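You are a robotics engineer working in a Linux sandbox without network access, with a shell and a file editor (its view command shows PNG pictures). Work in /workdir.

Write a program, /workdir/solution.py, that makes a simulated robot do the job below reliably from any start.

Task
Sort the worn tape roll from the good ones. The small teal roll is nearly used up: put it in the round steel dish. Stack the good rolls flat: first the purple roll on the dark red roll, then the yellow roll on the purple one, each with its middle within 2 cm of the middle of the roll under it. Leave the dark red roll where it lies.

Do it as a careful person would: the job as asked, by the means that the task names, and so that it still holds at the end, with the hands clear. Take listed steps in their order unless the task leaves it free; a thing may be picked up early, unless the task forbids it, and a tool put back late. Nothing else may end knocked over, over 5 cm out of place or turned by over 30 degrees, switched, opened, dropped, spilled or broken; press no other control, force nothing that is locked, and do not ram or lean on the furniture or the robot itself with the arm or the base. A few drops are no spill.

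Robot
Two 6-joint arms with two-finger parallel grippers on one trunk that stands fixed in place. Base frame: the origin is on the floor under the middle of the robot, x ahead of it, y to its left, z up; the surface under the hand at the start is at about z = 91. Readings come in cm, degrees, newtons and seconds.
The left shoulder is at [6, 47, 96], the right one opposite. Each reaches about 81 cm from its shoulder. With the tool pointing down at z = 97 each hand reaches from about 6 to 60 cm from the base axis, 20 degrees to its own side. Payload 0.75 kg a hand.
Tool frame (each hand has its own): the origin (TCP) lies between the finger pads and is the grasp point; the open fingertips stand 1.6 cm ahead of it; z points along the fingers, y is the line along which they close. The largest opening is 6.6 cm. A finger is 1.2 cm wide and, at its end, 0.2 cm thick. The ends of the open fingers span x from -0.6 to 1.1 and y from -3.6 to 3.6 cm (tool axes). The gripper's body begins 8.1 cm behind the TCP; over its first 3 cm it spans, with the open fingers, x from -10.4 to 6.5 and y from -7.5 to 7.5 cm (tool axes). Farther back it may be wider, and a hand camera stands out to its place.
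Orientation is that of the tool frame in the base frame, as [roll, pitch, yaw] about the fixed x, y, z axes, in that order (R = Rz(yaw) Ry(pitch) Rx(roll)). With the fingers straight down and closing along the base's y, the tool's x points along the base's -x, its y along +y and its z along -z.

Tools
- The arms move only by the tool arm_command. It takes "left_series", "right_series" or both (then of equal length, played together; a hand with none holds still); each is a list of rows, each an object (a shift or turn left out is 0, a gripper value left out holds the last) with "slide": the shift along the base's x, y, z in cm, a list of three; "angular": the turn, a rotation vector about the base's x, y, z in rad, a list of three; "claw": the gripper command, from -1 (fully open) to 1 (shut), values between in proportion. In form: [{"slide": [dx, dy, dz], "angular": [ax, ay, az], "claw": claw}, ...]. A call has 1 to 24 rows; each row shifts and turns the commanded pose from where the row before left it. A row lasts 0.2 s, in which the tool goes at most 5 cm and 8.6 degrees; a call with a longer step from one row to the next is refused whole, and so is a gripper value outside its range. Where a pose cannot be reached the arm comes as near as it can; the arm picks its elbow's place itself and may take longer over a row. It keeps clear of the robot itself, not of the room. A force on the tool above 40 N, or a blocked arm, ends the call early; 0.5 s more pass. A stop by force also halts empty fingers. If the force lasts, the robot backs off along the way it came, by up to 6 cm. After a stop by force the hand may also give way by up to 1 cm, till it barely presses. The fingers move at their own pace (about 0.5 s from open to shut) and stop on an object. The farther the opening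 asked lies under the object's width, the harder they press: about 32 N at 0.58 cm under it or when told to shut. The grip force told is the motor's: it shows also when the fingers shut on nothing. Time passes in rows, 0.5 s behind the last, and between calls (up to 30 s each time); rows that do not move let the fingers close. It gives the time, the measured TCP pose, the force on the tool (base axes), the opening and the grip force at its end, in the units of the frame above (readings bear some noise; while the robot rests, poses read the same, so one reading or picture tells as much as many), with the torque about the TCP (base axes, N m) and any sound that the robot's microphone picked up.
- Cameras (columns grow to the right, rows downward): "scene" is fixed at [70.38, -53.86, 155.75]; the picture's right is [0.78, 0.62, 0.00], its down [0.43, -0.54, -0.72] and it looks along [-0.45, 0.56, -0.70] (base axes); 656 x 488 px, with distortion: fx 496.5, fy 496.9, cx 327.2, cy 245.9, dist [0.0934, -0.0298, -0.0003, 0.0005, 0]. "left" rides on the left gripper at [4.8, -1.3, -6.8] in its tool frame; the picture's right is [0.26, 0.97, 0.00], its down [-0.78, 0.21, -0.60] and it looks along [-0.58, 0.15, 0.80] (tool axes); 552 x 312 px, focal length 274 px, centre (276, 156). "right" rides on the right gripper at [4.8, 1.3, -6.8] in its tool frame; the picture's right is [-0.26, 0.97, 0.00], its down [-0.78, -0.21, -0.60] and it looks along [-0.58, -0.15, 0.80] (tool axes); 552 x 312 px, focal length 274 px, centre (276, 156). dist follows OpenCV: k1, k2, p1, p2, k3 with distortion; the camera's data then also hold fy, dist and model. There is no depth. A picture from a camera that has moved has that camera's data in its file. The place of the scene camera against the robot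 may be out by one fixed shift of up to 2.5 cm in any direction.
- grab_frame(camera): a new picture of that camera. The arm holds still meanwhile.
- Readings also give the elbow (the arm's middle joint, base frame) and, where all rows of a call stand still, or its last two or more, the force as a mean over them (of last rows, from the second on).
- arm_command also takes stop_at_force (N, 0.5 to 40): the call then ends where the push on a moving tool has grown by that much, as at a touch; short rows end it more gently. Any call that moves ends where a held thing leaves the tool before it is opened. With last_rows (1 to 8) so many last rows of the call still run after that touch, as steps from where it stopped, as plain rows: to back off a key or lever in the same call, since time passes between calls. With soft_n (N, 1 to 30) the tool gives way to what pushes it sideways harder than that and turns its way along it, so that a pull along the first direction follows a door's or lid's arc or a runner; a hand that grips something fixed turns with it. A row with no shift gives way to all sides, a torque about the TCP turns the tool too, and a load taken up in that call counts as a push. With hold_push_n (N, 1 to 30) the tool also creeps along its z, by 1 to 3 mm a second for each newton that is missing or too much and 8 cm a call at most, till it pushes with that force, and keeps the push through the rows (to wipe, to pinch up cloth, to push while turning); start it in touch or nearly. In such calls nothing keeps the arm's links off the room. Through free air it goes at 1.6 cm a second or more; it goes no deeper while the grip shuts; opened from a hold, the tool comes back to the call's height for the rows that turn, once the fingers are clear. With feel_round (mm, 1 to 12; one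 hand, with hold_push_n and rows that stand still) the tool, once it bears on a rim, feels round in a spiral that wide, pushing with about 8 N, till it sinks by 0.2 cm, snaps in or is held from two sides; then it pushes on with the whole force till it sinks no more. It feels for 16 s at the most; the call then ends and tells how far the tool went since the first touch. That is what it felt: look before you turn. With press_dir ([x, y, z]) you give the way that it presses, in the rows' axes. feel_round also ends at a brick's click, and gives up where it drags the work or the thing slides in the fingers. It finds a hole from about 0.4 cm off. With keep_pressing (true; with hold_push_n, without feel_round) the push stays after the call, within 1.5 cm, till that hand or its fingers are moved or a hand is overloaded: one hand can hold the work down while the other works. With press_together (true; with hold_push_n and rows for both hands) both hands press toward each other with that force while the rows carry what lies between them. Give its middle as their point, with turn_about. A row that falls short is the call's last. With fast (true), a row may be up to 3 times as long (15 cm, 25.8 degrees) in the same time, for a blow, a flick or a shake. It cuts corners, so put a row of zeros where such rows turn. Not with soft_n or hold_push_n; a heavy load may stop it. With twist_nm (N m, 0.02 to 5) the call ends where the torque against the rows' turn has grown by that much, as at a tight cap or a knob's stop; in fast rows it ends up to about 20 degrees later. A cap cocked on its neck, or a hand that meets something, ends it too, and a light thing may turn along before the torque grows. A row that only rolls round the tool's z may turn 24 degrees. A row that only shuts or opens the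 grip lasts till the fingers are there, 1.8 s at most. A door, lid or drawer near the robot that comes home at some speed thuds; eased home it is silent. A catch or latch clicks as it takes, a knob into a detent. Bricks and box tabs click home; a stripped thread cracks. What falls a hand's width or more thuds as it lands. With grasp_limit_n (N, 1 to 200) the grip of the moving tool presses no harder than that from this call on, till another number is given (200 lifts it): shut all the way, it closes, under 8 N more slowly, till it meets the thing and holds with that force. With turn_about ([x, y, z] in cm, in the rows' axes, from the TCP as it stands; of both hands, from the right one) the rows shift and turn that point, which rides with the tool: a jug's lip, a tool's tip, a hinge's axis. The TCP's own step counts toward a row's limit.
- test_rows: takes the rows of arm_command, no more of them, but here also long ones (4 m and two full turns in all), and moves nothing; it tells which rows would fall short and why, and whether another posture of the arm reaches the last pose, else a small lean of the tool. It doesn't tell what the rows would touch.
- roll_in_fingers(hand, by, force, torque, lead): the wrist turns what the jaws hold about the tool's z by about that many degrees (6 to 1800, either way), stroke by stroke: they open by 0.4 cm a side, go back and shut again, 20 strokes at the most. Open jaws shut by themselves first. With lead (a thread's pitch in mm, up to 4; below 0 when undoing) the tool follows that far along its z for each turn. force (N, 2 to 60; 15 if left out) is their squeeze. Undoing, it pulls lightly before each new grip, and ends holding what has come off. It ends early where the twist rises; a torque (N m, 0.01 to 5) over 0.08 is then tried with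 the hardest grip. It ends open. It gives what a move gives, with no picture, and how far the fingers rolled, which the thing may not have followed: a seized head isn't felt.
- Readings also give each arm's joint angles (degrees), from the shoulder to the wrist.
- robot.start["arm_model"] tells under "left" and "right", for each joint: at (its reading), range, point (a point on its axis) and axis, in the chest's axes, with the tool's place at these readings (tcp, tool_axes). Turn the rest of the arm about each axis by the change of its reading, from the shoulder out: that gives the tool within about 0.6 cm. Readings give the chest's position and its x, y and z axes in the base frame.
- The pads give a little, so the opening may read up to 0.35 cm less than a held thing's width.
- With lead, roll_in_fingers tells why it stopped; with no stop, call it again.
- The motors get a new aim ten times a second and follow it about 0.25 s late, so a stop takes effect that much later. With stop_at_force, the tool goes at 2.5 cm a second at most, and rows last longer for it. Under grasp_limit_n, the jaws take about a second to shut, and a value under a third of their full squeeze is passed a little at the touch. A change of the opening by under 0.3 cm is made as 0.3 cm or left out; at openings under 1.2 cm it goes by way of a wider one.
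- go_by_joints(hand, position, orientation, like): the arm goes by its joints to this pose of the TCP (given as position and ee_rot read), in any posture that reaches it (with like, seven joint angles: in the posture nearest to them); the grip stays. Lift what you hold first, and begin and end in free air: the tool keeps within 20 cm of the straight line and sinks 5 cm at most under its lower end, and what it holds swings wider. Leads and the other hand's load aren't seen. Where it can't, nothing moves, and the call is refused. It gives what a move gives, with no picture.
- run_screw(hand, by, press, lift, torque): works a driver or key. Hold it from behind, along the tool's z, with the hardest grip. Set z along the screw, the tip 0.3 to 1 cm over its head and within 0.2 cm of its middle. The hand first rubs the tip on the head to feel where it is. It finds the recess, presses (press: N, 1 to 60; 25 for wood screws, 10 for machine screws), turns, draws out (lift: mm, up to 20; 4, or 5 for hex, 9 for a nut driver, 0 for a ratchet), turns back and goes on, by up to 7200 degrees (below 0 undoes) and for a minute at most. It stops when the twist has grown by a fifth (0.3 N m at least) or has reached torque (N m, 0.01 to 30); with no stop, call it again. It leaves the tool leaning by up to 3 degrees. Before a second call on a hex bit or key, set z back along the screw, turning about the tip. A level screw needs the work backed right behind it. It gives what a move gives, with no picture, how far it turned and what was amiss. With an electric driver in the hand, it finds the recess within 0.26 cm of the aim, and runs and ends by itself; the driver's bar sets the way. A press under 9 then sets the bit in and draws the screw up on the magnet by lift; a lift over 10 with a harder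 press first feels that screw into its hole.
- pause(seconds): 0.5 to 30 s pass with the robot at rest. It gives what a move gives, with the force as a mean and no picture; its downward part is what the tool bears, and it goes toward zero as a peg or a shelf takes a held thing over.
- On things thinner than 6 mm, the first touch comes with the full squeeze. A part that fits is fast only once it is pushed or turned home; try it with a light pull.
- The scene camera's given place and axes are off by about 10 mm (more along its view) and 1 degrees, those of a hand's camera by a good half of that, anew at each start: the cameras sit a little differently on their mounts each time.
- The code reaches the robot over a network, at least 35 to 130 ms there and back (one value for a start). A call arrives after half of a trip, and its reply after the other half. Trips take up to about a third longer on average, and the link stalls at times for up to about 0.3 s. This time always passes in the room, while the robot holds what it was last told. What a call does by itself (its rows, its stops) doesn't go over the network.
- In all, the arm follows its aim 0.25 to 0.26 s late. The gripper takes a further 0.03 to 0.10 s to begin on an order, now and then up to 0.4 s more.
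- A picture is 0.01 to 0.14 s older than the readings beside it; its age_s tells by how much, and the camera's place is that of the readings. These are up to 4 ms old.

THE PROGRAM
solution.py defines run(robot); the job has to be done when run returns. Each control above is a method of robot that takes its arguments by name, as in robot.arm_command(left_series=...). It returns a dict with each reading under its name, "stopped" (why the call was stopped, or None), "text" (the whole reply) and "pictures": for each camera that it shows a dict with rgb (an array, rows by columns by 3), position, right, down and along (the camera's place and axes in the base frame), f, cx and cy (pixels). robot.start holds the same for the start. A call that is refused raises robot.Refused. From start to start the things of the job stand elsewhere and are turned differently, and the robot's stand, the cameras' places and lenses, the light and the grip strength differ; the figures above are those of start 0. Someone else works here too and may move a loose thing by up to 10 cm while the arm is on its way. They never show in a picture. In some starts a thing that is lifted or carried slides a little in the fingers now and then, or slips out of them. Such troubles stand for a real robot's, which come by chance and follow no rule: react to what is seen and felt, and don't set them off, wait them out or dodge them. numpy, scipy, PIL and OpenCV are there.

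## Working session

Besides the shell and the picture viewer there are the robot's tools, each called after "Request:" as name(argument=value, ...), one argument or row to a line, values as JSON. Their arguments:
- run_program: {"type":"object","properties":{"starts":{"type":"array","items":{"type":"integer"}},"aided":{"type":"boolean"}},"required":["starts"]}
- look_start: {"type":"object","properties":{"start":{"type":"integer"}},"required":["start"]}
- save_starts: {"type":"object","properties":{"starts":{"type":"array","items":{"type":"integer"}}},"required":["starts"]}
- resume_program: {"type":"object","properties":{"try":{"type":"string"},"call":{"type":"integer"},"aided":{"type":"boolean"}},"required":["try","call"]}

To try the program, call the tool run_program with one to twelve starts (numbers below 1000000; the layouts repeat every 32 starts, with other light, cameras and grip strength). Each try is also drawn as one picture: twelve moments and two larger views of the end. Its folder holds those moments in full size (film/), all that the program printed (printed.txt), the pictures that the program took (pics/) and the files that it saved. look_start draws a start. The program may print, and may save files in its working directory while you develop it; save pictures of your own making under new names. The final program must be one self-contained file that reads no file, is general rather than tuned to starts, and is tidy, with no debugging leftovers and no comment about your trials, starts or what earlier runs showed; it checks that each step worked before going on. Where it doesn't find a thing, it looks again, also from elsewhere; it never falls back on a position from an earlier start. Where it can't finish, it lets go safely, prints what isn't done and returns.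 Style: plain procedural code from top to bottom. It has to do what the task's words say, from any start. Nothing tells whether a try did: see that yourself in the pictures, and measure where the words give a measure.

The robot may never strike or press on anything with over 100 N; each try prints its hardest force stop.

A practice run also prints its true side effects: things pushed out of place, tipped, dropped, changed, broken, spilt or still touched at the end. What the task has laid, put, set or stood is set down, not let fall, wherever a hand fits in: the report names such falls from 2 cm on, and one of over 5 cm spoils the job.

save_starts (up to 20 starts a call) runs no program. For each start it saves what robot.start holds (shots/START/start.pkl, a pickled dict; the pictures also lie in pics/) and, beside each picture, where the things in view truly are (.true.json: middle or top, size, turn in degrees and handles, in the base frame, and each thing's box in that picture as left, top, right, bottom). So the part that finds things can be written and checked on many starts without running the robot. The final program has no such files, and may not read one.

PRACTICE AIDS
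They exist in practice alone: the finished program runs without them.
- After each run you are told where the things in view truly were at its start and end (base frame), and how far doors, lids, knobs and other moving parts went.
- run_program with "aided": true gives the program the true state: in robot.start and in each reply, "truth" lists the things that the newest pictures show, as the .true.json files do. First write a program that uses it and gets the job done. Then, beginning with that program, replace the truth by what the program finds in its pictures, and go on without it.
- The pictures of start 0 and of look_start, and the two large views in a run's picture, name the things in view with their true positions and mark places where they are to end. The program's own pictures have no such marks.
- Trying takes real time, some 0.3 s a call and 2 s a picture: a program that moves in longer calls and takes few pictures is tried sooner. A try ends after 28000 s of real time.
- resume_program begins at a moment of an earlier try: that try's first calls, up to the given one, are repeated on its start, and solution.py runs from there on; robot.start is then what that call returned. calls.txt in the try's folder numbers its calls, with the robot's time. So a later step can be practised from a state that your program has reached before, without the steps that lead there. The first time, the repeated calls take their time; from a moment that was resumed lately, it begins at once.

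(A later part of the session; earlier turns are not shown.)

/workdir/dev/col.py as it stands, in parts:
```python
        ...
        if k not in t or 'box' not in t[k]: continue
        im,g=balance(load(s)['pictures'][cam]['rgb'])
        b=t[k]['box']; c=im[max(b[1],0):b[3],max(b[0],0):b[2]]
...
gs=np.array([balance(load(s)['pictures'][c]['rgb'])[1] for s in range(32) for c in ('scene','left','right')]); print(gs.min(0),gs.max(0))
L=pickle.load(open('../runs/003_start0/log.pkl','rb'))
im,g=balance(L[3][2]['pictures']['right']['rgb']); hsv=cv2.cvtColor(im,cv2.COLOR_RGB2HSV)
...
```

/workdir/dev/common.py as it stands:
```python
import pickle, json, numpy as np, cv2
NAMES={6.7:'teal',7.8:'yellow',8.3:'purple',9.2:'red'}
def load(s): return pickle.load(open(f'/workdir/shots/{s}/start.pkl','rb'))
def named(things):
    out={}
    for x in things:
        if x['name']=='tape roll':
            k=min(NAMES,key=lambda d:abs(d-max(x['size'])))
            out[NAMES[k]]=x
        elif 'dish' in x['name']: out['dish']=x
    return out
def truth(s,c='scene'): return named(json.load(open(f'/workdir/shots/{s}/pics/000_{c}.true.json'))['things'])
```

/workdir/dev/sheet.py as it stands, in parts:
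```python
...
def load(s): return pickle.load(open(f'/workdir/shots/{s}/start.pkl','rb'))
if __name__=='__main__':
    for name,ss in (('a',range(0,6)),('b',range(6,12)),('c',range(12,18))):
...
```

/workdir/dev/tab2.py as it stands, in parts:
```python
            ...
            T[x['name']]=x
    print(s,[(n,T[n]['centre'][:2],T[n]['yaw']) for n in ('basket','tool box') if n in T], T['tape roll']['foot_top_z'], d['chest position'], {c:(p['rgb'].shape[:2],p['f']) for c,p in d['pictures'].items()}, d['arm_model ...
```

```bash
cd /workdir/dev; cat > vis0.py <<'E'
import numpy as np, cv2
from scipy.spatial.transform import Rotation as Rot
from scipy.ndimage import map_coordinates
H=2.4
ROLLS={'teal':dict(R=3.35,r=2.05,hue=177,tol=25,sat=0.22),'purple':dict(R=4.15,r=2.45,hue=252,tol=28,sat=0.18),
 'yellow':dict(R=3.9,r=2.2,hue=47,tol=12,sat=0.42),'red':dict(R=4.6,r=2.75,hue=352,tol=22,sat=0.25)}
def mkcam(p):
    R=np.array([p['right'],p['down'],p['along']],float); u,_,v=np.linalg.svd(R); R=u@v
    return dict(pos=np.array(p['position'],float),R=R,f=p['f'],fy=p.get('fy',p['f']),cx=p['cx'],cy=p['cy'],dist=np.array(p.get('dist',np.zeros(5))))
def project(cam,P):
    q=(P-cam['pos'])@cam['R'].T
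    z=np.maximum(q[...,2],1e-3); x,y=q[...,0]/z,q[...,1]/z
    k1,k2,p1,p2,k3=cam['dist']; r2=x*x+y*y; g=1+r2*(k1+r2*(k2+r2*k3))
    xd=x*g+2*p1*x*y+p2*(r2+2*x*x); yd=y*g+p1*(r2+2*y*y)+2*p2*x*y
    return np.stack([cam['f']*xd+cam['cx']-0.5,cam['fy']*yd+cam['cy']-0.5],-1)
def prep(p):
    im=cv2.GaussianBlur(p['rgb'].astype(np.float32)/255,(0,0),0.7)
    s=im[::4,::4].reshape(-1,3); mx=s.max(1); mn=s.min(1)
    ok=(mx>0.35)&(mx<0.97)&(mx-mn<0.3*mx)
    g=np.median(s[ok]/s[ok].mean(1,keepdims=True),0); white=np.percentile(mx[ok],60)
    im=im/g.astype(np.float32)
    hsv=cv2.cvtColor(im,cv2.COLOR_RGB2HSV)
    M={}
    for k,d in ROLLS.items():
        dh=abs((hsv[...,0]-d['hue']+180)%360-180)
        M[k]=np.clip((1.3-dh/d['tol'])/0.6,0,1)*np.clip((hsv[...,1]/d['sat']-0.6)/0.8,0,1)*np.clip((hsv[...,1]*hsv[...,2]-0.02)/0.03,0,1)
    dark=((hsv[...,2]<0.36*white)&(hsv[...,1]*hsv[...,2]<0.05)).astype(np.float32)
    return dict(im=im,M=M,dark=dark,white=white)
TH=np.linspace(0,2*np.pi,72,endpoint=False); E=np.stack([np.cos(TH),np.sin(TH),0*TH],1)
def contour(cam,top,R,r,flags=None):
    if flags is None: flags=((cam['pos']-(top+R*E))*E).sum(1)>0
    outer=top+R*E-np.outer(flags,[0,0,H]); inner=top+r*E
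    P=np.vstack([outer,inner]); D=np.vstack([E,-E]); T=np.cross([0,0,1.],np.vstack([E,E]))
    return P,D,T,flags
def samp(im,uv):
    return cv2.remap(im,uv[...,0].astype(np.float32),uv[...,1].astype(np.float32),cv2.INTER_LINEAR,borderMode=cv2.BORDER_REPLICATE)
def edges(cam,V,k,top,R,r,reach):
    P,D,T,fl=contour(cam,top,R,r)
    u=project(cam,P); t=project(cam,P+0.05*T)-u; d=project(cam,P+0.05*D)-u
    n=np.stack([t[:,1],-t[:,0]],1); n/=np.linalg.norm(n,axis=1,keepdims=True); n*=np.sign((n*d).sum(1))[:,None]
    s=np.arange(-reach-3,reach+3.01,0.5)
    uv=u[:,None]+s[None,:,None]*n[:,None]
    m=samp(V['M'][k],uv); dk=samp(V['dark'],uv); h,w=V['dark'].shape
    ins=(uv[...,0]>0)&(uv[...,0]<w-1)&(uv[...,1]>0)&(uv[...,1]<h-1)
    cs=np.cumsum(m,1); i=np.arange(6,len(s)-6)
    step=((cs[:,i-1]-cs[:,i-6])-(cs[:,i+5]-cs[:,i]))/5*ins[:,i-6]*ins[:,i+5]
    j=i[np.argmax(step-0.15*abs(s[i])/reach,1)]; a=np.arange(len(u)); ok=step[a,j-6]>0.5
    ok&=dk[a,np.minimum(j+6,len(s)-1)]<0.5
    c=samp(V['im'],uv); idx=j[:,None]+np.arange(-5,6)[None]
    c=c[a[:,None],idx]; ci,co=c[:,:2].mean(1),c[:,-2:].mean(1)
    g=(np.diff(c,axis=1)**2).sum(2)**2
    off=s[j]+(g*((np.arange(10)-4.5)*0.5)).sum(1)/(g.sum(1)+1e-12)
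    return dict(ok=ok,pt=u+off[:,None]*n,n=n,fl=fl)
E
cat > pose0.py <<'E'
from common import *
from vis0 import *
from scipy.optimize import least_squares
np.set_printoptions(precision=2,suppress=True,linewidth=200)
def moved(cam,x):
    c=dict(cam); c['pos']=cam['pos']+x[:3]; c['R']=cam['R']@Rot.from_rotvec(np.radians(x[3:6])).as_matrix().T; return c
def fitpose(p,tops,draw=None,radii=False):
    cam=mkcam(p); V=prep(p); x=np.zeros(6)
    # coarse: image shift by rotation
    best=None
    for rx in np.arange(-8,8.1,1):
      for ry in np.arange(-8,8.1,1):
        rv=rx*cam['R'][0]+ry*cam['R'][1]; c=moved(cam,np.r_[0,0,0,rv]); sc=0
        for k,t in tops.items():
            d=ROLLS[k]; u=project(c,t+(d['R']+d['r'])/2*E)[None]; u2=project(c,t+d['r']*0.8*E)[None]
            ins=(u[...,0]>0)&(u[...,0]<p['rgb'].shape[1])&(u[...,1]>0)&(u[...,1]<p['rgb'].shape[0])
            sc+=((samp(V['M'][k],u)-samp(V['M'][k],u2))*ins).sum()
        if best is None or sc>best[0]: best=(sc,rv)
    x[3:]=best[1]
    rad={k:[ROLLS[k]['R'],ROLLS[k]['r']] for k in tops}
    for reach in (20,14,8,5,3,3):
        c=moved(cam,x); ed={k:edges(c,V,k,t,*rad[k],reach) for k,t in tops.items()}
        ed={k:e for k,e in ed.items() if e['ok'].sum()>15}
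        if not ed: return None
        def res(x):
            c=moved(cam,x); out=[x[:3]/3,x[3:]/10]
            for k,e in ed.items():
                P=contour(c,tops[k],*rad[k],e['fl'])[0]
                out.append(((project(c,P)-e['pt'])*e['n']).sum(1)[e['ok']])
            return np.concatenate(out)
        o=least_squares(res,x,loss='cauchy',f_scale=max(reach/4,0.7)); x=o.x
    c=moved(cam,x); rr={}
    for k,e in ed.items():
        def res2(y):
            P=contour(c,tops[k],y[0],y[1],e['fl'])[0]
            return ((project(c,P)-e['pt'])*e['n']).sum(1)[e['ok']]
        if e['ok'].sum()>100: rr[k]=least_squares(res2,rad[k],loss='cauchy',f_scale=0.7).x
    if draw is not None:
        im=cv2.resize(p['rgb'][...,::-1],None,fx=2,fy=2)
        for k,e in ed.items():
            for q in project(c,contour(c,tops[k],*rad[k])[0]): cv2.circle(im,tuple(int(v) for v in q*2+0.5),1,(0,0,255),-1)
            for q in e['pt'][e['ok']]: cv2.circle(im,tuple(int(v) for v in q*2+0.5),1,(0,255,0),-1)
        draw.append(im)
    return x,np.median(abs(o.fun[6:])),{k:int(e['ok'].sum()) for k,e in ed.items()},rr,cam,np.sqrt(np.diag(np.linalg.inv(o.jac.T@o.jac)))
if __name__=='__main__':
    RR={k:[] for k in ROLLS}
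    for s in range(32):
        tops={k:np.array(v['centre'])+[0,0,1.2] for k,v in truth(s).items() if k!='dish'}
        for c in ('scene','right'):
            o=fitpose(load(s)['pictures'][c],tops)
            if o is None: continue
            for k,v in o[3].items():
                if c=='right' and len(o[2])>=3: RR[k].append(v)
            if s<12: print(s,c,o[0],round(o[1],2),list(o[2].values()))
    for k in RR: print(k,len(RR[k]),np.median(RR[k],0),np.std(RR[k],0))
    L=pickle.load(open('../runs/003_start0/log.pkl','rb'))
    tops={k:np.array(v['centre'])+[0,0,1.2] for k,v in truth(0).items() if k!='dish'}
    D=[]
    for i,(tag,c,r) in enumerate(L):
        if c!='right': continue
        o=fitpose(r['pictures'][c],tops,D)
        x=o[0]; cam=o[4]; tcp=cam['pos']+cam['R'][2]*8.4
        print(i,x,'in cam',cam['R']@x[:3],cam['R']@x[3:],'tcp err',x[:3]+np.cross(np.radians(x[3:]),tcp-cam['pos']),round(o[1],2),list(o[2].values()))
    cv2.imwrite('m.png',np.hstack([D[1],D[10]]))
E
python3 pose0.py
```

```text
0 scene [-1.64 -0.25 -3.72  3.89 -0.12 -0.75] 0.84 [123, 94, 135, 109]
0 right [-2.04 -3.87 -1.97  9.9  -6.17  2.19] 0.62 [47, 94]
1 scene [ 1.39 -1.49 -0.21  2.17  0.46 -0.23] 0.58 [103, 81, 83, 29]
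1 right [-0.04  2.2  -0.6  -1.06 -0.32 -0.07] 1.07 [130, 93, 70, 108]
2 scene [-3.68 -2.25 -4.97 -1.33 -2.24  0.6 ] 0.58 [134, 122, 129, 131]
2 right [ 1.12  1.29 -1.42 -1.25 -0.06 -0.11] 1.3 [64, 88, 111, 110]
3 scene [-5.8   0.17  0.9  -0.22 -3.56  2.15] 1.15 [31, 98, 101]
3 right [-0.68  2.11  0.86  0.82  1.12  2.66] 1.19 [132, 93, 117, 114]
4 scene [-0.77 -1.88 -5.11 -1.88 -1.07  0.04] 0.57 [133, 137, 133, 125]
4 right [ 0.27  1.29 -1.24  0.43  0.42 -1.36] 0.94 [125, 125, 136]
5 scene [ 2.4  -1.65 -1.37  1.86  0.73 -0.32] 0.75 [128, 90, 118, 113]
5 right [-1.16 -2.95 -0.92  4.16 -1.23  6.  ] 0.95 [64, 102, 130]
6 scene [ 1.11 -3.49 -5.84  4.64  1.38 -1.05] 0.75 [131, 116, 113, 122]
6 right [ -3.16  -0.3   -2.74   1.49 -10.78   1.54] 0.77 [33, 77, 35, 105]
7 scene [ 0.21 -4.41 -3.7  -1.74  0.3   0.99] 0.46 [135, 134, 139, 115]
7 right [ 2.97 -1.05  0.44  1.36  6.4   3.23] 0.58 [48, 93]
8 scene [-2.71 -1.3  -2.26 -1.95 -1.37 -0.2 ] 0.63 [122, 138, 126, 106]
8 right [ 0.74  1.33  0.85 -3.84  0.91  0.37] 1.06 [119, 91, 104, 115]
9 scene [-1.68 -4.53  1.99  1.45 -0.52 -1.19] 0.92 [34, 89, 88, 106]
9 right [-0.52  1.35 -0.47  0.87 -2.22 -2.2 ] 0.95 [80, 77, 74, 108]
10 scene [-1.5   0.58 -2.61 -1.08 -0.   -0.29] 0.4 [127, 141, 134, 132]
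10 right [-2.46 -0.02 -2.13  4.13 -3.03 -5.38] 0.71 [52, 43, 102]
11 scene [-0.   -6.22  0.32  4.53 -1.5  -1.29] 1.19 [128, 60, 112, 71]
11 right [-2.69 -0.13 -1.33  4.63 -5.3   1.48] 0.85 [67, 77, 20, 100]
teal 5 [3.36 2.24] [0.02 0.05]
purple 4 [4.18 2.69] [0.02 0.15]
yellow 20 [3.97 2.37] [0.07 0.07]
red 7 [4.78 2.97] [0.1  0.07]
1 [-0.9   1.46 -0.06  0.35 -1.68 -2.95] in cam [ 1.64 -0.44 -0.24] [-1.74 -1.83  2.29] tcp err [-0.64  1.25  0.09] 1.16 [119, 89, 103, 86]
2 [ 0.95 -1.01  0.3   3.77  2.77 -0.68] in cam [-1.31  0.53  0.02] [0.89 3.25 3.31] tcp err [ 0.65 -0.62  0.22] 1.33 [57, 83, 92, 79]
3 [ -2.55   0.57  -2.08  -0.84 -11.41  -0.3 ] in cam [ 1.59 -2.91  0.42] [-9.97 -4.62 -3.21] tcp err [-1.21  0.45 -1.2 ] 0.81 [66, 44]
4 [-3.46  2.66  2.   -2.29 -2.41 -9.54] in cam [ 4.17  0.53 -2.31] [-2.35 -9.76  1.15] tcp err [-2.66  1.42  2.12] 0.52 [39, 88]
5 [-2.67  0.66 -1.16  2.68 -8.32 -4.81] in cam [ 1.64 -2.11 -1.33] [-9.2  -3.86  0.1 ] tcp err [-1.85  0.26 -0.02] 0.41 [76, 50]
6 [ -3.61  -0.44  -2.68   3.88 -10.46   0.13] in cam [ 1.19 -3.95 -1.83] [-10.82   0.49  -2.72] tcp err [-2.99 -0.19 -1.23] 0.37 [69]
7 [ -4.06  -3.21  -3.21  13.24 -12.29  -0.91] in cam [-0.84 -5.88 -1.35] [-17.34   3.55   3.75] tcp err [-2.73 -1.91 -1.4 ] 0.44 [85]
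8 [ 1.08  1.    0.86  2.12  2.54 -2.42] in cam [ 1.25  1.16 -0.02] [ 2.94 -0.75  2.76] tcp err [0.76 0.97 0.56] 1.02 [65, 91, 85]
13 [ 2.17  1.65  0.12 -0.79  1.37 -0.81] in cam [-2.71  0.28 -0.13] [-0.2   0.52  1.69] tcp err [2.09 1.63 0.14] 0.66 [95, 113]
14 [ 2.29 -0.97  0.26  5.73  4.84 -2.29] in cam [ 0.76 -2.15 -1.03] [-5.17 -5.85  0.75] tcp err [ 1.65 -0.07  0.54] 0.63 [62, 68, 37]
15 [-2.3  -1.04 -0.38  9.76 -8.36 -1.27] in cam [1.24 2.03 0.93] [  7.66 -10.11  -2.41] tcp err [-1.11  0.38 -0.6 ] 1.23 [28, 71, 21]
17 [ 1.04 -2.7  -2.07 13.78  3.35 -2.47] in cam [ 2.93 -1.31  1.55] [ -1.86 -14.15  -1.81] tcp err [ 0.58 -0.67 -1.84] 0.59 [45, 94]
18 [ 1.37  0.03  0.46  3.65  1.13 -1.26] in cam [-0.14 -1.15 -0.87] [-1.31 -3.8   0.1 ] tcp err [1.23 0.59 0.55] 0.69 [59, 68, 50]
```

```bash
cd /workdir/dev; cat > pose1.py <<'E'
from pose0 import *
L=pickle.load(open('../runs/003_start0/log.pkl','rb'))
pics=[(load(s)['pictures'][c],s) for s in (1,2,3,4,8,9,12,13,17,23,28,29) for c in ('right',)]+[(L[i][2]['pictures']['right'],0) for i in (1,2,8,14,18)]
for k,r in (('teal',2.25),('purple',2.75),('yellow',2.4),('red',3.0)): ROLLS[k]['r']=r
for it in range(4):
    RR={k:[] for k in ROLLS}; rs=[]; D=[]
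    for p,s in pics:
        tops={k:np.array(v['centre'])+[0,0,1.2] for k,v in truth(s).items() if k!='dish'}
        o=fitpose(p,tops,D); rs.append(o[1])
        if len(o[2])>=3:
            for k,v in o[3].items(): RR[k].append(v)
    print(np.median(rs))
    for k in RR:
        print(k,len(RR[k]),np.median(RR[k],0),np.std(RR[k],0)); ROLLS[k]['r']=np.median(RR[k],0)[1]
cv2.imwrite('m.png',np.vstack([D[-4],D[-2]]))
E
python3 pose1.py
```

```text
0.7901916515803605
teal 4 [3.43 2.27] [0.01 0.01]
purple 14 [4.24 2.83] [0.07 0.06]
yellow 12 [4.04 2.54] [0.06 0.09]
red 10 [4.83 3.11] [0.07 0.07]
0.9229375931558355
teal 4 [3.45 2.28] [0.01 0.01]
purple 15 [4.31 2.89] [0.05 0.03]
yellow 13 [4.06 2.57] [0.04 0.04]
red 10 [4.85 3.16] [0.04 0.04]
0.8039623339739554
teal 4 [3.46 2.3 ] [0.01 0.02]
purple 16 [4.38 2.92] [0.06 0.03]
yellow 13 [4.08 2.58] [0.04 0.02]
red 10 [4.87 3.19] [0.03 0.03]
0.7448515130416979
teal 4 [3.47 2.31] [0.02 0.01]
purple 16 [4.4  2.92] [0.06 0.03]
yellow 13 [4.09 2.58] [0.04 0.02]
red 10 [4.86 3.2 ] [0.04 0.03]
```

View /workdir/dev/m.png

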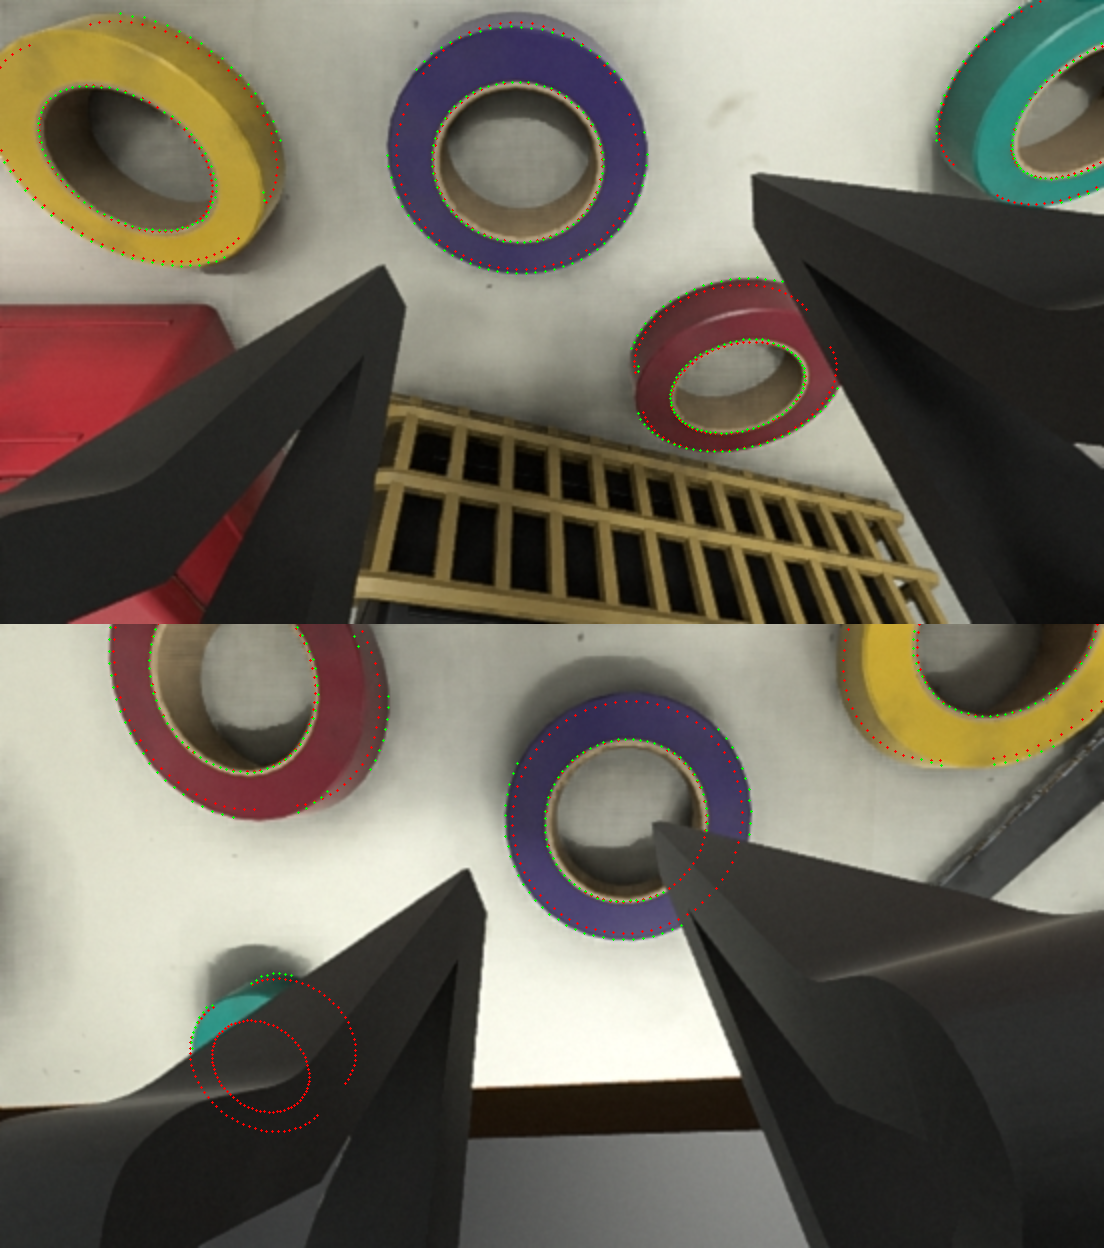

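```bash
cd /workdir/dev; cat > pose2.py <<'E'
from pose0 import *
import vis0
L=pickle.load(open('../runs/003_start0/log.pkl','rb'))
pics=[(load(s)['pictures'][c],s) for s in (1,2,3,4,8,9,12,13,17,23,28,29) for c in ('right',)]+[(L[i][2]['pictures']['right'],0) for i in (1,2,8,14,18)]
for k,R,r in (('teal',3.5,2.33),('purple',4.45,2.96),('yellow',4.13,2.6),('red',4.9,3.23)): ROLLS[k]['r']=r; ROLLS[k]['R']=R
for it in range(4):
    data=[]
    for p,s in pics:
        tops={k:np.array(v['centre'])+[0,0,1.2] for k,v in truth(s).items() if k!='dish'}
        o=fitpose(p,tops); c=moved(o[4],o[0]); V=prep(p)
        ed={k:edges(c,V,k,t,ROLLS[k]['R'],ROLLS[k]['r'],4) for k,t in tops.items()}
        data.append((c,tops,{k:e for k,e in ed.items() if e['ok'].sum()>30}))
    ks=list(ROLLS); n=len(data)
    def res(x):
        out=[]
        for i,(c,tops,ed) in enumerate(data):
            y=x[12+i*14:12+i*14+14]; c=moved(c,y[:6]); out.append(y[6:]/0.01)
            for k,e in ed.items():
                j=ks.index(k); vis0.H=x[8+j]
                P=contour(c,tops[k]+[y[6+2*j],y[7+2*j],x[8+j]-2.4],x[2*j],x[2*j+1],e['fl'])[0]
                out.append(((project(c,P)-e['pt'])*e['n']).sum(1)[e['ok']])
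        vis0.H=2.4
        return np.concatenate(out)
    x0=np.r_[[v for k in ks for v in (ROLLS[k]['R'],ROLLS[k]['r'])],[2.4]*4,np.zeros(14*n)]
    o=least_squares(res,x0,loss='cauchy',f_scale=0.7,max_nfev=12)
    print(o.x[:12],np.median(abs(o.fun)))
    for j,k in enumerate(ks): ROLLS[k]['R'],ROLLS[k]['r']=o.x[2*j:2*j+2]
E
time python3 pose2.py
```

```text
[3.51 2.35 4.42 2.93 4.13 2.59 4.89 3.24 2.42 2.38 2.29 2.42] 0.21367153984397463
[3.51 2.35 4.42 2.93 4.13 2.59 4.9  3.23 2.42 2.38 2.3  2.42] 0.20826016525839325
[3.51 2.35 4.42 2.93 4.13 2.59 4.89 3.23 2.42 2.39 2.3  2.42] 0.20695665648236294
[3.51 2.35 4.42 2.93 4.13 2.59 4.89 3.23 2.42 2.38 2.3  2.42] 0.20719999360222027
real	0m49.654s
user	0m57.447s
sys	0m0.326s
```

```bash
cd /workdir/dev; sed -i "s/R=3.35,r=2.05/R=3.51,r=2.35/; s/R=4.15,r=2.45/R=4.42,r=2.93/; s/R=3.9,r=2.2,/R=4.13,r=2.59,/; s/R=4.6,r=2.75/R=4.89,r=3.23/" vis0.py; cat > pose3.py <<'E'
from pose0 import *
X=[]
for s in range(32):
    tops={k:np.array(v['centre'])+[0,0,1.2] for k,v in truth(s).items() if k!='dish'}
    o=fitpose(load(s)['pictures']['scene'],tops); cam=o[4]; x=o[0]
    c=moved(cam,x); m=np.mean(list(tops.values()),0)
    # apparent shift on the table
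    d=(m-c['pos'])@c['R'].T@cam['R']; hit=cam['pos']+d*(93.4-cam['pos'][2])/d[2]
    X.append(np.r_[hit[:2]-m[:2],o[1],np.linalg.norm(hit-cam['pos'])/np.linalg.norm(m-c['pos'])])
    o=fitpose(load(s)['pictures']['right'],tops); x=o[0]; cam=o[4]; tcp=cam['pos']+cam['R'][2]*8.4
    if len(o[2])>=3: print(s,x[3:],'tcp err',x[:3]+np.cross(np.radians(x[3:]),tcp-cam['pos']),round(o[1],2),list(o[2].values()),o[5][3:])
X=np.array(X); print(X.T)
L=pickle.load(open('../runs/003_start0/log.pkl','rb'))
tops={k:np.array(v['centre'])+[0,0,1.2] for k,v in truth(0).items() if k!='dish'}
for i,(tag,c,r) in enumerate(L):
    if c!='right': continue
    o=fitpose(r['pictures'][c],tops)
    x=o[0]; cam=o[4]; tcp=cam['pos']+cam['R'][2]*8.4
    print(i,x,'in cam',cam['R']@x[3:],'tcp err',x[:3]+np.cross(np.radians(x[3:]),tcp-cam['pos']),round(o[1],2),list(o[2].values()),o[5][3:])
E
python3 pose3.py
```

```text
1 [ 1.07 -0.49  0.71] tcp err [-0.34  0.91  0.07] 0.27 [131, 144, 80, 125] [0.14 0.14 0.07]
2 [ 0.43 -0.3   0.81] tcp err [ 0.65  0.29 -0.79] 0.29 [89, 134, 131, 132] [0.1  0.11 0.06]
3 [ 2.98 -0.17  3.48] tcp err [-1.31  1.16  0.83] 0.26 [132, 141, 135, 127] [0.12 0.16 0.06]
4 [ 1.77  1.16 -0.45] tcp err [-0.63  0.53 -0.05] 0.35 [143, 144, 138] [0.13 0.18 0.11]
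5 [0.03 0.8  4.83] tcp err [-0.5  -0.09 -0.38] 0.21 [79, 131, 134] [0.16 0.18 0.09]
6 [-0.81 -4.72  2.02] tcp err [ 0.57  0.76 -0.24] 0.19 [29, 85, 49, 124] [0.17 0.27 0.08]
8 [-1.92 -0.4   1.02] tcp err [-0.09 -0.32  0.84] 0.29 [120, 144, 109, 129] [0.14 0.15 0.08]
9 [ 1.89 -1.72 -1.74] tcp err [-0.02  0.53 -0.03] 0.26 [80, 138, 74, 134] [0.13 0.11 0.07]
10 [ 1.94  4.27 -3.57] tcp err [-0.39  0.13  0.12] 0.17 [67, 51, 128] [0.17 0.36 0.08]
11 [2.02 0.73 1.99] tcp err [-0.22  1.17  0.29] 0.21 [78, 85, 41, 132] [0.08 0.22 0.06]
13 [-0.58  3.94  1.95] tcp err [ 0.57 -0.25  0.13] 0.18 [141, 101, 129] [0.13 0.19 0.14]
15 [-1.02  0.46  1.03] tcp err [-0.34 -0.19 -0.57] 0.2 [61, 31, 136] [0.22 0.3  0.15]
16 [-1.23 -2.65 -0.73] tcp err [-0.76  0.7   0.39] 0.21 [62, 137, 16, 125] [0.18 0.17 0.09]
17 [-1.48 -2.03 -0.56] tcp err [-0.09  0.23  0.29] 0.26 [89, 134, 106, 117] [0.11 0.13 0.07]
18 [2.64 2.66 1.76] tcp err [-0.01 -0.66 -0.08] 0.16 [31, 25, 128] [0.24 0.52 0.18]
20 [-2.87 -4.32 -2.74] tcp err [ 0.61 -0.29 -0.89] 0.17 [81, 40, 127] [0.26 0.31 0.12]
21 [ 1.21  2.17 -0.51] tcp err [-0.35  0.09  0.55] 0.21 [111, 27, 137] [0.3  0.29 0.1 ]
22 [ 2.06  1.   -1.58] tcp err [-0.17  0.15  0.14] 0.22 [133, 83, 132] [0.16 0.25 0.11]
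23 [-0.92 -2.09  0.38] tcp err [-0.53  0.53 -0.21] 0.2 [108, 17, 126] [0.16 0.34 0.1 ]
24 [-1.24 -2.48  1.1 ] tcp err [-0.74  0.69  1.23] 0.27 [127, 136, 16, 123] [0.16 0.16 0.07]
25 [1.16 1.08 1.09] tcp err [-0.58  0.32  0.9 ] 0.16 [74, 43, 129] [0.21 0.35 0.11]
26 [0.72 2.56 1.4 ] tcp err [ 0.53  0.49 -0.24] 0.26 [137, 56, 134] [0.16 0.17 0.09]
27 [ 0.34 -2.99 -4.57] tcp err [ 0.42  0.27 -0.93] 0.21 [19, 101, 133] [0.23 0.38 0.09]
28 [ 1.24 -0.91  0.65] tcp err [ 0.04  0.06 -1.12] 0.26 [141, 143, 130] [0.13 0.15 0.1 ]
29 [-1.54 -0.89 -1.44] tcp err [-0.39  0.1   0.9 ] 0.26 [94, 141, 136, 123] [0.16 0.14 0.09]
30 [3.38 1.12 0.49] tcp err [-0.94  0.95  0.45] 0.29 [141, 143, 71, 112] [0.08 0.12 0.06]
31 [ 1.66  3.32 -1.  ] tcp err [ 0.08 -0.72  0.41] 0.21 [49, 104, 82, 132] [0.12 0.13 0.09]
[[ 0.47 -0.15 -0.09 -0.81 -1.73 -1.54 -0.78 -1.25  0.95  2.02  1.79 -2.17  2.49  0.44 -1.01  1.33  1.66  1.44  3.02  0.17 -0.57 -0.24  2.13  0.25 -2.4   1.55  0.06  4.8  -0.11 -1.25  0.77 -0.63]
 [-3.85 -1.3   0.68  0.96  2.21 -1.03 -1.9   4.08  3.84  2.29 -0.12 -0.99  0.01  0.49  0.23 -0.13 -0.13  3.04 -1.3   0.04  1.43 -0.97 -0.28 -0.51 11.33 -2.09  2.38  0.76  1.41 -0.91  1.86  1.48]
 [ 0.27  0.51  0.19  0.37  0.32  0.25  0.27  0.23  0.26  0.31  0.23  0.54  0.36  0.21  0.21  0.57  0.33  0.44  0.42  0.29  0.79  0.34  0.22  0.3   0.45  0.28  0.29  0.25  0.31  0.28  0.29  0.42]
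 [ 0.98  0.97  1.02  1.    1.    0.96  1.    0.99  0.98  0.99  0.98  0.98  0.99  1.    0.99  0.95  0.97  0.99  0.98  0.98  0.96  0.98  0.97  1.    1.32  0.98  0.99  0.99  1.01  0.98  1.    0.99]]
1 [-0.76  0.11  0.06  2.   -1.38 -2.63] in cam [-1.87 -0.3   3.04] tcp err [-0.54  0.13  0.22] 0.28 [126, 142, 104, 127] [0.1  0.12 0.06]
2 [-0.82  0.14  0.08  1.99 -1.48 -2.32] in cam [-2.21 -0.45  2.54] tcp err [-0.56  0.19  0.27] 0.27 [62, 134, 127, 120] [0.06 0.09 0.04]
3 [-0.81  0.17  0.03  1.82 -1.58 -2.4 ] in cam [-2.23 -0.66  2.49] tcp err [-0.54  0.19  0.23] 0.31 [113, 48, 50] [0.1  0.21 0.08]
4 [-0.96  0.23  0.3   2.43 -0.91 -2.12] in cam [-2.18 -0.92  2.37] tcp err [-0.76  0.14  0.57] 0.27 [42, 113] [0.29 0.44 0.23]
5 [-0.81  0.17  0.27  2.64 -0.81 -1.84] in cam [-2.17 -0.63  2.42] tcp err [-0.64  0.11  0.54] 0.37 [89, 73] [0.14 0.3  0.11]
6 [-0.81 -0.45 -0.17  3.46 -1.18  0.24] in cam [-2.78  1.5   1.85] tcp err [-0.76 -0.22  0.23] 0.13 [63] [0.84 1.1  8.34]
7 [-1.08 -0.5   0.82  5.27 -4.12  0.24] in cam [-6.21  2.09  1.36] tcp err [-0.66  0.07  1.47] 0.17 [92] [1.46 1.52 8.82]
8 [-1.03  0.51  0.16  2.74 -1.51 -1.71] in cam [-0.82  0.94  3.35] tcp err [-0.92  0.62  0.25] 0.27 [128, 92, 90] [0.09 0.4  0.07]
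13 [-0.29  0.13  0.11  1.59 -2.21 -2.75] in cam [-0.2  -3.86 -0.05] tcp err [0.16 0.47 0.09] 0.38 [90, 30, 129] [0.37 0.22 0.16]
14 [-0.52  0.45  0.59  3.14 -1.97 -1.9 ] in cam [ 1.8  -3.69  0.67] tcp err [-0.23  0.97  0.54] 0.27 [19, 110, 87, 44] [0.1  0.27 0.05]
15 [-0.51  0.44  0.63  3.56 -1.79 -1.66] in cam [ 1.63 -3.97  0.38] tcp err [-0.24  1.01  0.6 ] 0.25 [20, 100, 38] [0.15 0.27 0.07]
17 [-0.41 -0.16  0.39  5.29 -1.54 -1.57] in cam [ 2.14 -5.31 -0.2 ] tcp err [-0.18  0.65  0.34] 0.43 [51, 126] [1.11 0.27 0.12]
18 [-0.79  0.66  0.45  2.86 -2.53 -1.24] in cam [ 2.39 -3.23  0.1 ] tcp err [-0.43  1.11  0.36] 0.25 [16, 124, 79, 55] [0.18 0.6  0.07]
```

```bash
cd /workdir/dev; cat > fing.py <<'E'
from common import *
from vis0 import *
np.set_printoptions(precision=3,suppress=True,linewidth=200)
def tool(d,h): return np.array(d[h+'_position']),Rot.from_euler('xyz',d[h+'_ee_rot'],degrees=True).as_matrix()
acc={}
for h in ('left','right'):
    ims=[];ms=[]
    for s in range(32):
        d=load(s); p,R=tool(d,h); c=mkcam(d['pictures'][h]); c['pos']=(c['pos']-p)@R; c['R']=c['R']@R; ms.append(np.r_[c['pos'],c['R'].ravel()])
        row=[]
        for sg in (-1,1):
            X,Z=np.meshgrid(np.arange(-3,3.5,0.025),np.arange(-3,3,0.025)[::-1])
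            u=project(c,np.stack([X,0*X+sg*3.3,Z],-1)); row.append(samp(d['pictures'][h]['rgb'],u))
        ims.append(np.hstack(row))
    print(h,np.mean(ms,0),np.std(ms,0)[:4])
    g=np.median(np.array(ims),0).astype(np.uint8); g=(255*(g/255)**0.6).astype(np.uint8)[...,::-1].copy()
    for o in (0,260):
        for v in range(-3,4):
            cv2.line(g,(o+int((v+3)*40),0),(o+int((v+3)*40),240),(0,200,0) if v else (0,0,255),1); cv2.line(g,(0,int((3-v)*40)),(520,int((3-v)*40)),(0,200,0) if v else (0,0,255),1)
    acc[h]=g
cv2.imwrite('m.png',np.hstack(list(acc.values())))
E
python3 fing.py
```

```text
left [ 4.759 -1.253 -6.78   0.256  0.967 -0.    -0.776  0.205 -0.597 -0.577  0.153  0.803] [0.051 0.046 0.016 0.001]
right [ 4.752  1.251 -6.827 -0.256  0.967 -0.    -0.776 -0.205 -0.597 -0.577 -0.153  0.803] [0.062 0.046 0.047 0.001]
```

View /workdir/dev/m.png

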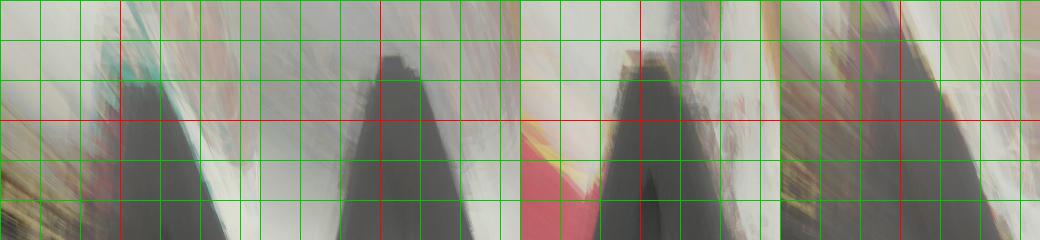

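```bash
cd /workdir/dev; cat > fing2.py <<'E'
from common import *
from vis0 import *
from scipy.optimize import least_squares
from scipy.sparse import lil_matrix
np.set_printoptions(precision=3,suppress=True,linewidth=200)
def mount(h):
    s=1 if h=='right' else -1
    R=np.array([[-0.256*s,0.967,0],[-0.776,-0.205*s,-0.597],[-0.577,-0.153*s,0.803]]); u,_,v=np.linalg.svd(R)
    return np.array([4.755,1.252*s,-6.8]),u@v
def outline(sh,half=3.3):
    xa,xb,sa,sb,t0,st=sh; s=np.linspace(0.15,2.5,12); t=np.linspace(0.2,0.8,6); P=[];T=[];C=[]
    for g in (-1,1):
        P+=[np.stack([xa-sa*s,g*half+0*s,1.6-s],1),np.stack([xa+(xb-xa)*t,g*half+0*t,1.6+0*t],1),np.stack([xb+sb*s,g*(half+t0+st*s),1.6-s],1)]
        T+=[np.tile([-sa,0,-1],(12,1)),np.tile([1,0,0],(6,1)),np.tile([sb,g*st,-1],(12,1))]
        C+=[np.tile([0.4,g*(half+0.1),0],(30,1))]
    return np.vstack(P),np.vstack(T),np.vstack(C)
def normals(c,P,T,C):
    u=project(c,P); t=project(c,P+0.05*T)-u; n=np.stack([t[:,1],-t[:,0]],1); n/=np.linalg.norm(n,axis=1,keepdims=True); n*=np.sign((n*(u-project(c,C))).sum(1))[:,None]; return u,n
def mv(c,x):
    c=dict(c); c['pos']=c['pos']+x[:3]; c['R']=c['R']@Rot.from_rotvec(np.radians(x[3:6])).as_matrix().T; return c
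sh=np.array([-0.3,0.9,0.25,0.3,0.1,0.15])
data=[]
for s in range(32):
  for h in ('left','right'):
    p=load(s)['pictures'][h]; c=mkcam(p); c['pos'],c['R']=mount(h); V=prep(p)
    g=np.minimum(V['im'].max(2)/V['white'],0.6); data.append([c,g,np.zeros(6),None,s,h,p['rgb']])
for it in range(3):
    P,T,C=outline(sh)
    for d in data:
        c,g=d[:2]; u,n=normals(c,P,T,C); x=np.zeros(3)
        if it==0:
          for step,m,w in ((0.15,8,4),(0.04,5,2)):
            G=x+step*np.stack(np.meshgrid(*[np.arange(-m,m+1)]*3),-1).reshape(-1,3)
            uu=project(c,P[None]-G[:,None]); sc=(samp(g,uu+w*n)-samp(g,uu-w*n)).mean(1); x=G[sc.argmax()]
          d[2][:3]=x
        u,n=normals(mv(c,d[2]),P,T,C); ss=np.arange(-6,6.1,0.25)
        prof=samp(cv2.GaussianBlur(d[6].astype(np.float32).max(2),(0,0),0.8),u[:,None]+ss[None,:,None]*n[:,None]); gr=prof[:,4:]-prof[:,:-4]; j=gr.argmax(1)
        d[3]=(u+ss[j+2][:,None]*n,n,gr.max(1)>10)
    def res(x):
        P=outline(x[:6])[0]; out=[]
        for i,d in enumerate(data):
            y=x[6+6*i:12+6*i]; pt,n,ok=d[3]
            out+=[((project(mv(d[0],y),P)-pt)*n).sum(1)*ok,y[:3]/0.35*0.5,y[3:]/0.4*0.5]
        return np.concatenate(out)
    S=lil_matrix((66*len(data),6+6*len(data))); S[:,:6]=1
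    for i in range(len(data)): S[66*i:66*i+66,6+6*i:12+6*i]=1
    o=least_squares(res,np.r_[sh,np.concatenate([d[2] for d in data])],loss='soft_l1',f_scale=0.7,jac_sparsity=S,x_scale='jac',max_nfev=60)
    sh=o.x[:6]; X=o.x[6:].reshape(-1,6)
    for d,y in zip(data,X): d[2]=y.copy()
    print(sh,np.median(abs(o.fun)),X.mean(0),X.std(0),abs(X).max(0))
print(np.array([np.median(abs(o.fun[66*i:66*i+60])) for i in range(64)]))
print(X[::2].mean(0),X[1::2].mean(0))
pickle.dump(X,open('mountX.pkl','wb'))
E
time python3 fing2.py
```

```text
[-0.122  0.954  0.174  0.259 -0.118  0.245] 0.20972337425815957 [-0.003  0.083  0.014 -0.169  0.043 -0.099] [0.351 0.337 0.554 1.556 0.529 0.472] [0.77  1.049 1.265 4.005 1.576 2.014]
[-0.136  0.931  0.175  0.247 -0.097  0.296] 0.19843557787698937 [ 0.015  0.092 -0.033 -0.104  0.005 -0.082] [0.357 0.333 0.56  1.46  0.521 0.381] [0.828 1.027 1.349 3.319 1.422 1.27 ]
[-0.137  0.924  0.175  0.249 -0.083  0.295] 0.20699817084750688 [ 0.016  0.09  -0.033 -0.11  -0.002 -0.086] [0.359 0.332 0.56  1.464 0.502 0.389] [0.821 1.022 1.363 2.998 1.3   1.115]
[0.202 0.147 0.221 0.194 0.214 0.2   0.209 0.17  0.133 0.188 0.089 0.222 0.167 0.234 0.171 0.178 0.236 0.209 0.176 0.18  0.148 0.209 0.198 0.212 0.16  0.297 0.107 0.226 0.16  0.203 0.23  0.161 0.19
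 0.17  0.193 0.174 0.135 0.158 0.186 0.194 0.226 0.253 0.256 0.188 0.161 0.165 0.204 0.21  0.145 0.19  0.187 0.202 0.268 0.206 0.202 0.261 0.198 0.259 0.155 0.216 0.222 0.145 0.164 0.163]
[-0.063  0.303  0.106  1.244 -0.043  0.092] [ 0.094 -0.122 -0.171 -1.463  0.04  -0.264]
real	0m9.884s
user	0m9.707s
sys	0m0.455s
```

```bash
cd /workdir/dev; python3 - <<'E'
s=open('fing2.py').read()
s=s.replace("xa,xb,sa,sb,t0,st=sh;","xa,xb,sa,sb,t0,st,k,y0=sh; half=half+y0;")
s=s.replace("np.stack([xa-sa*s,g*half+0*s,1.6-s],1)","np.stack([xa-sa*s,g*(half+k*s),1.6-s],1)").replace("np.tile([-sa,0,-1],(12,1))","np.tile([-sa,g*k,-1],(12,1))")
s=s.replace("sh=np.array([-0.3,0.9,0.25,0.3,0.1,0.15])","sh=np.array([-0.14,0.93,0.18,0.25,0,0.25,0,0])")
s=s.replace("x[:6])[0]","x[:8])[0]").replace("x[6+6*i:12+6*i]","x[8+6*i:14+6*i]").replace("6+6*len(data))); S[:,:6]","8+6*len(data))); S[:,:8]").replace("6+6*i:12+6*i]=1","8+6*i:14+6*i]=1").replace("sh=o.x[:6]; X=o.x[6:]","sh=o.x[:8]; X=o.x[8:]")
s=s.replace("print(np.array([np.median(abs(o.fun[66*i:66*i+60])) for i in range(64)]))","print(np.median(o.fun.reshape(64,66)[::2],0))")
open('fing2.py','w').write(s)
E
python3 fing2.py
```

```text
[-0.094  0.897  0.316  0.222  0.145  0.364  0.074 -0.022] 0.16555867198146165 [ 0.012  0.113  0.079 -0.001 -0.001 -0.058] [0.398 0.318 0.551 0.246 0.294 0.345] [0.854 0.991 1.341 0.738 0.73  1.16 ]
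[-0.097  0.894  0.337  0.208  0.161  0.412  0.086 -0.021] 0.17162303033137255 [ 0.012  0.111  0.075 -0.011 -0.003 -0.062] [0.402 0.324 0.55  0.264 0.329 0.347] [0.863 0.995 1.342 0.727 0.815 1.129]
[-0.101  0.891  0.338  0.207  0.164  0.417  0.087 -0.019] 0.17805289284866568 [ 0.012  0.117  0.069  0.017  0.004 -0.045] [0.403 0.325 0.549 0.265 0.319 0.341] [0.88  0.999 1.345 0.778 0.841 1.059]
[-0.015 -0.001  0.002 -0.032 -0.    -0.005  0.042 -0.     0.059  0.005  0.008  0.009 -0.078 -0.036 -0.043  0.109  0.011  0.029 -0.093  0.03   0.023  0.002  0.    -0.002  0.029  0.035 -0.06   0.
  0.039  0.048  0.036 -0.02  -0.094  0.081  0.003  0.022  0.125 -0.021  0.014  0.022  0.082 -0.056  0.011 -0.012  0.089  0.017 -0.049 -0.03   0.138  0.067  0.068 -0.041  0.003 -0.002  0.003 -0.075
  0.072  0.053  0.034 -0.08  -0.135  0.085  0.308  0.123  0.036 -0.268]
[-0.068  0.1    0.195  0.115 -0.003 -0.213] [ 0.093  0.133 -0.057 -0.081  0.011  0.122]
```

```bash
cd /workdir/dev; cat > dish0.py <<'E'
from pose0 import *
acc={}
out=[]
T2=np.linspace(0,2*np.pi,120,endpoint=False); E2=np.stack([np.cos(T2),np.sin(T2),0*T2],1)
rs=np.arange(5,8.5,0.05); zs=np.arange(90.5,96,0.05); A=np.zeros((len(zs),len(rs))); n=0
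for s in range(32):
    t=truth(s); tops={k:np.array(v['centre'])+[0,0,1.2] for k,v in t.items() if k!='dish'}
    p=load(s)['pictures']['scene']; o=fitpose(p,tops); c=moved(o[4],o[0])
    if o[1]>0.3: continue
    g=cv2.GaussianBlur(p['rgb'].astype(np.float32).mean(2),(0,0),0.6); gx=cv2.Scharr(g,-1,1,0)/32; gy=cv2.Scharr(g,-1,0,1)/32
    d=np.array(t['dish']['centre'])*[1,1,0]
    for i,z in enumerate(zs):
        P=d+[0,0,z]+rs[:,None,None]*E2[None]; u=project(c,P); tt=np.roll(u,1,1)-np.roll(u,-1,1); tt/=np.linalg.norm(tt,axis=2,keepdims=True)
        a,b=samp(gx,u),samp(gy,u); gn=a*tt[...,1]-b*tt[...,0]; gt=a*tt[...,0]+b*tt[...,1]
        A[i]+=((gn**2-3*gt**2)/(gn**2+gt**2+9)).mean(1)
    n+=1
    if len(out)<4 and s in (2,7,11,13,0,6,10):
        im=cv2.resize(p['rgb'][...,::-1],None,fx=3,fy=3,interpolation=cv2.INTER_CUBIC)
        for r,z,col in ((7.3,95.2,(0,0,255)),(6.3,91.3,(0,255,0))):
            for q in project(c,d+[0,0,z]+r*E2[::3]): cv2.circle(im,tuple(int(v) for v in q*3+1),1,col,-1)
        q=project(c,d+[0,0,93])*3; out.append(cv2.getRectSubPix(im,(400,400),(float(q[0]),float(q[1]))))
A/=n
from scipy.ndimage import maximum_filter
for i,j in zip(*np.where((A==maximum_filter(A,7))&(A>0.05))): print(round(zs[i],2),round(rs[j],2),round(A[i,j],2))
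cv2.imwrite('m.png',np.hstack(out))
E
python3 dish0.py
```

```text
90.9 6.55 0.28
91.1 6.45 0.28
91.55 7.85 0.09
91.6 8.4 0.06
91.65 6.0 0.38
92.0 6.3 0.37
92.0 7.85 0.11
92.1 8.4 0.06
92.75 6.8 0.2
92.8 6.15 0.12
93.2 8.45 0.13
93.3 6.15 0.11
93.7 7.95 0.17
94.6 7.15 0.51
95.35 7.5 0.53
```

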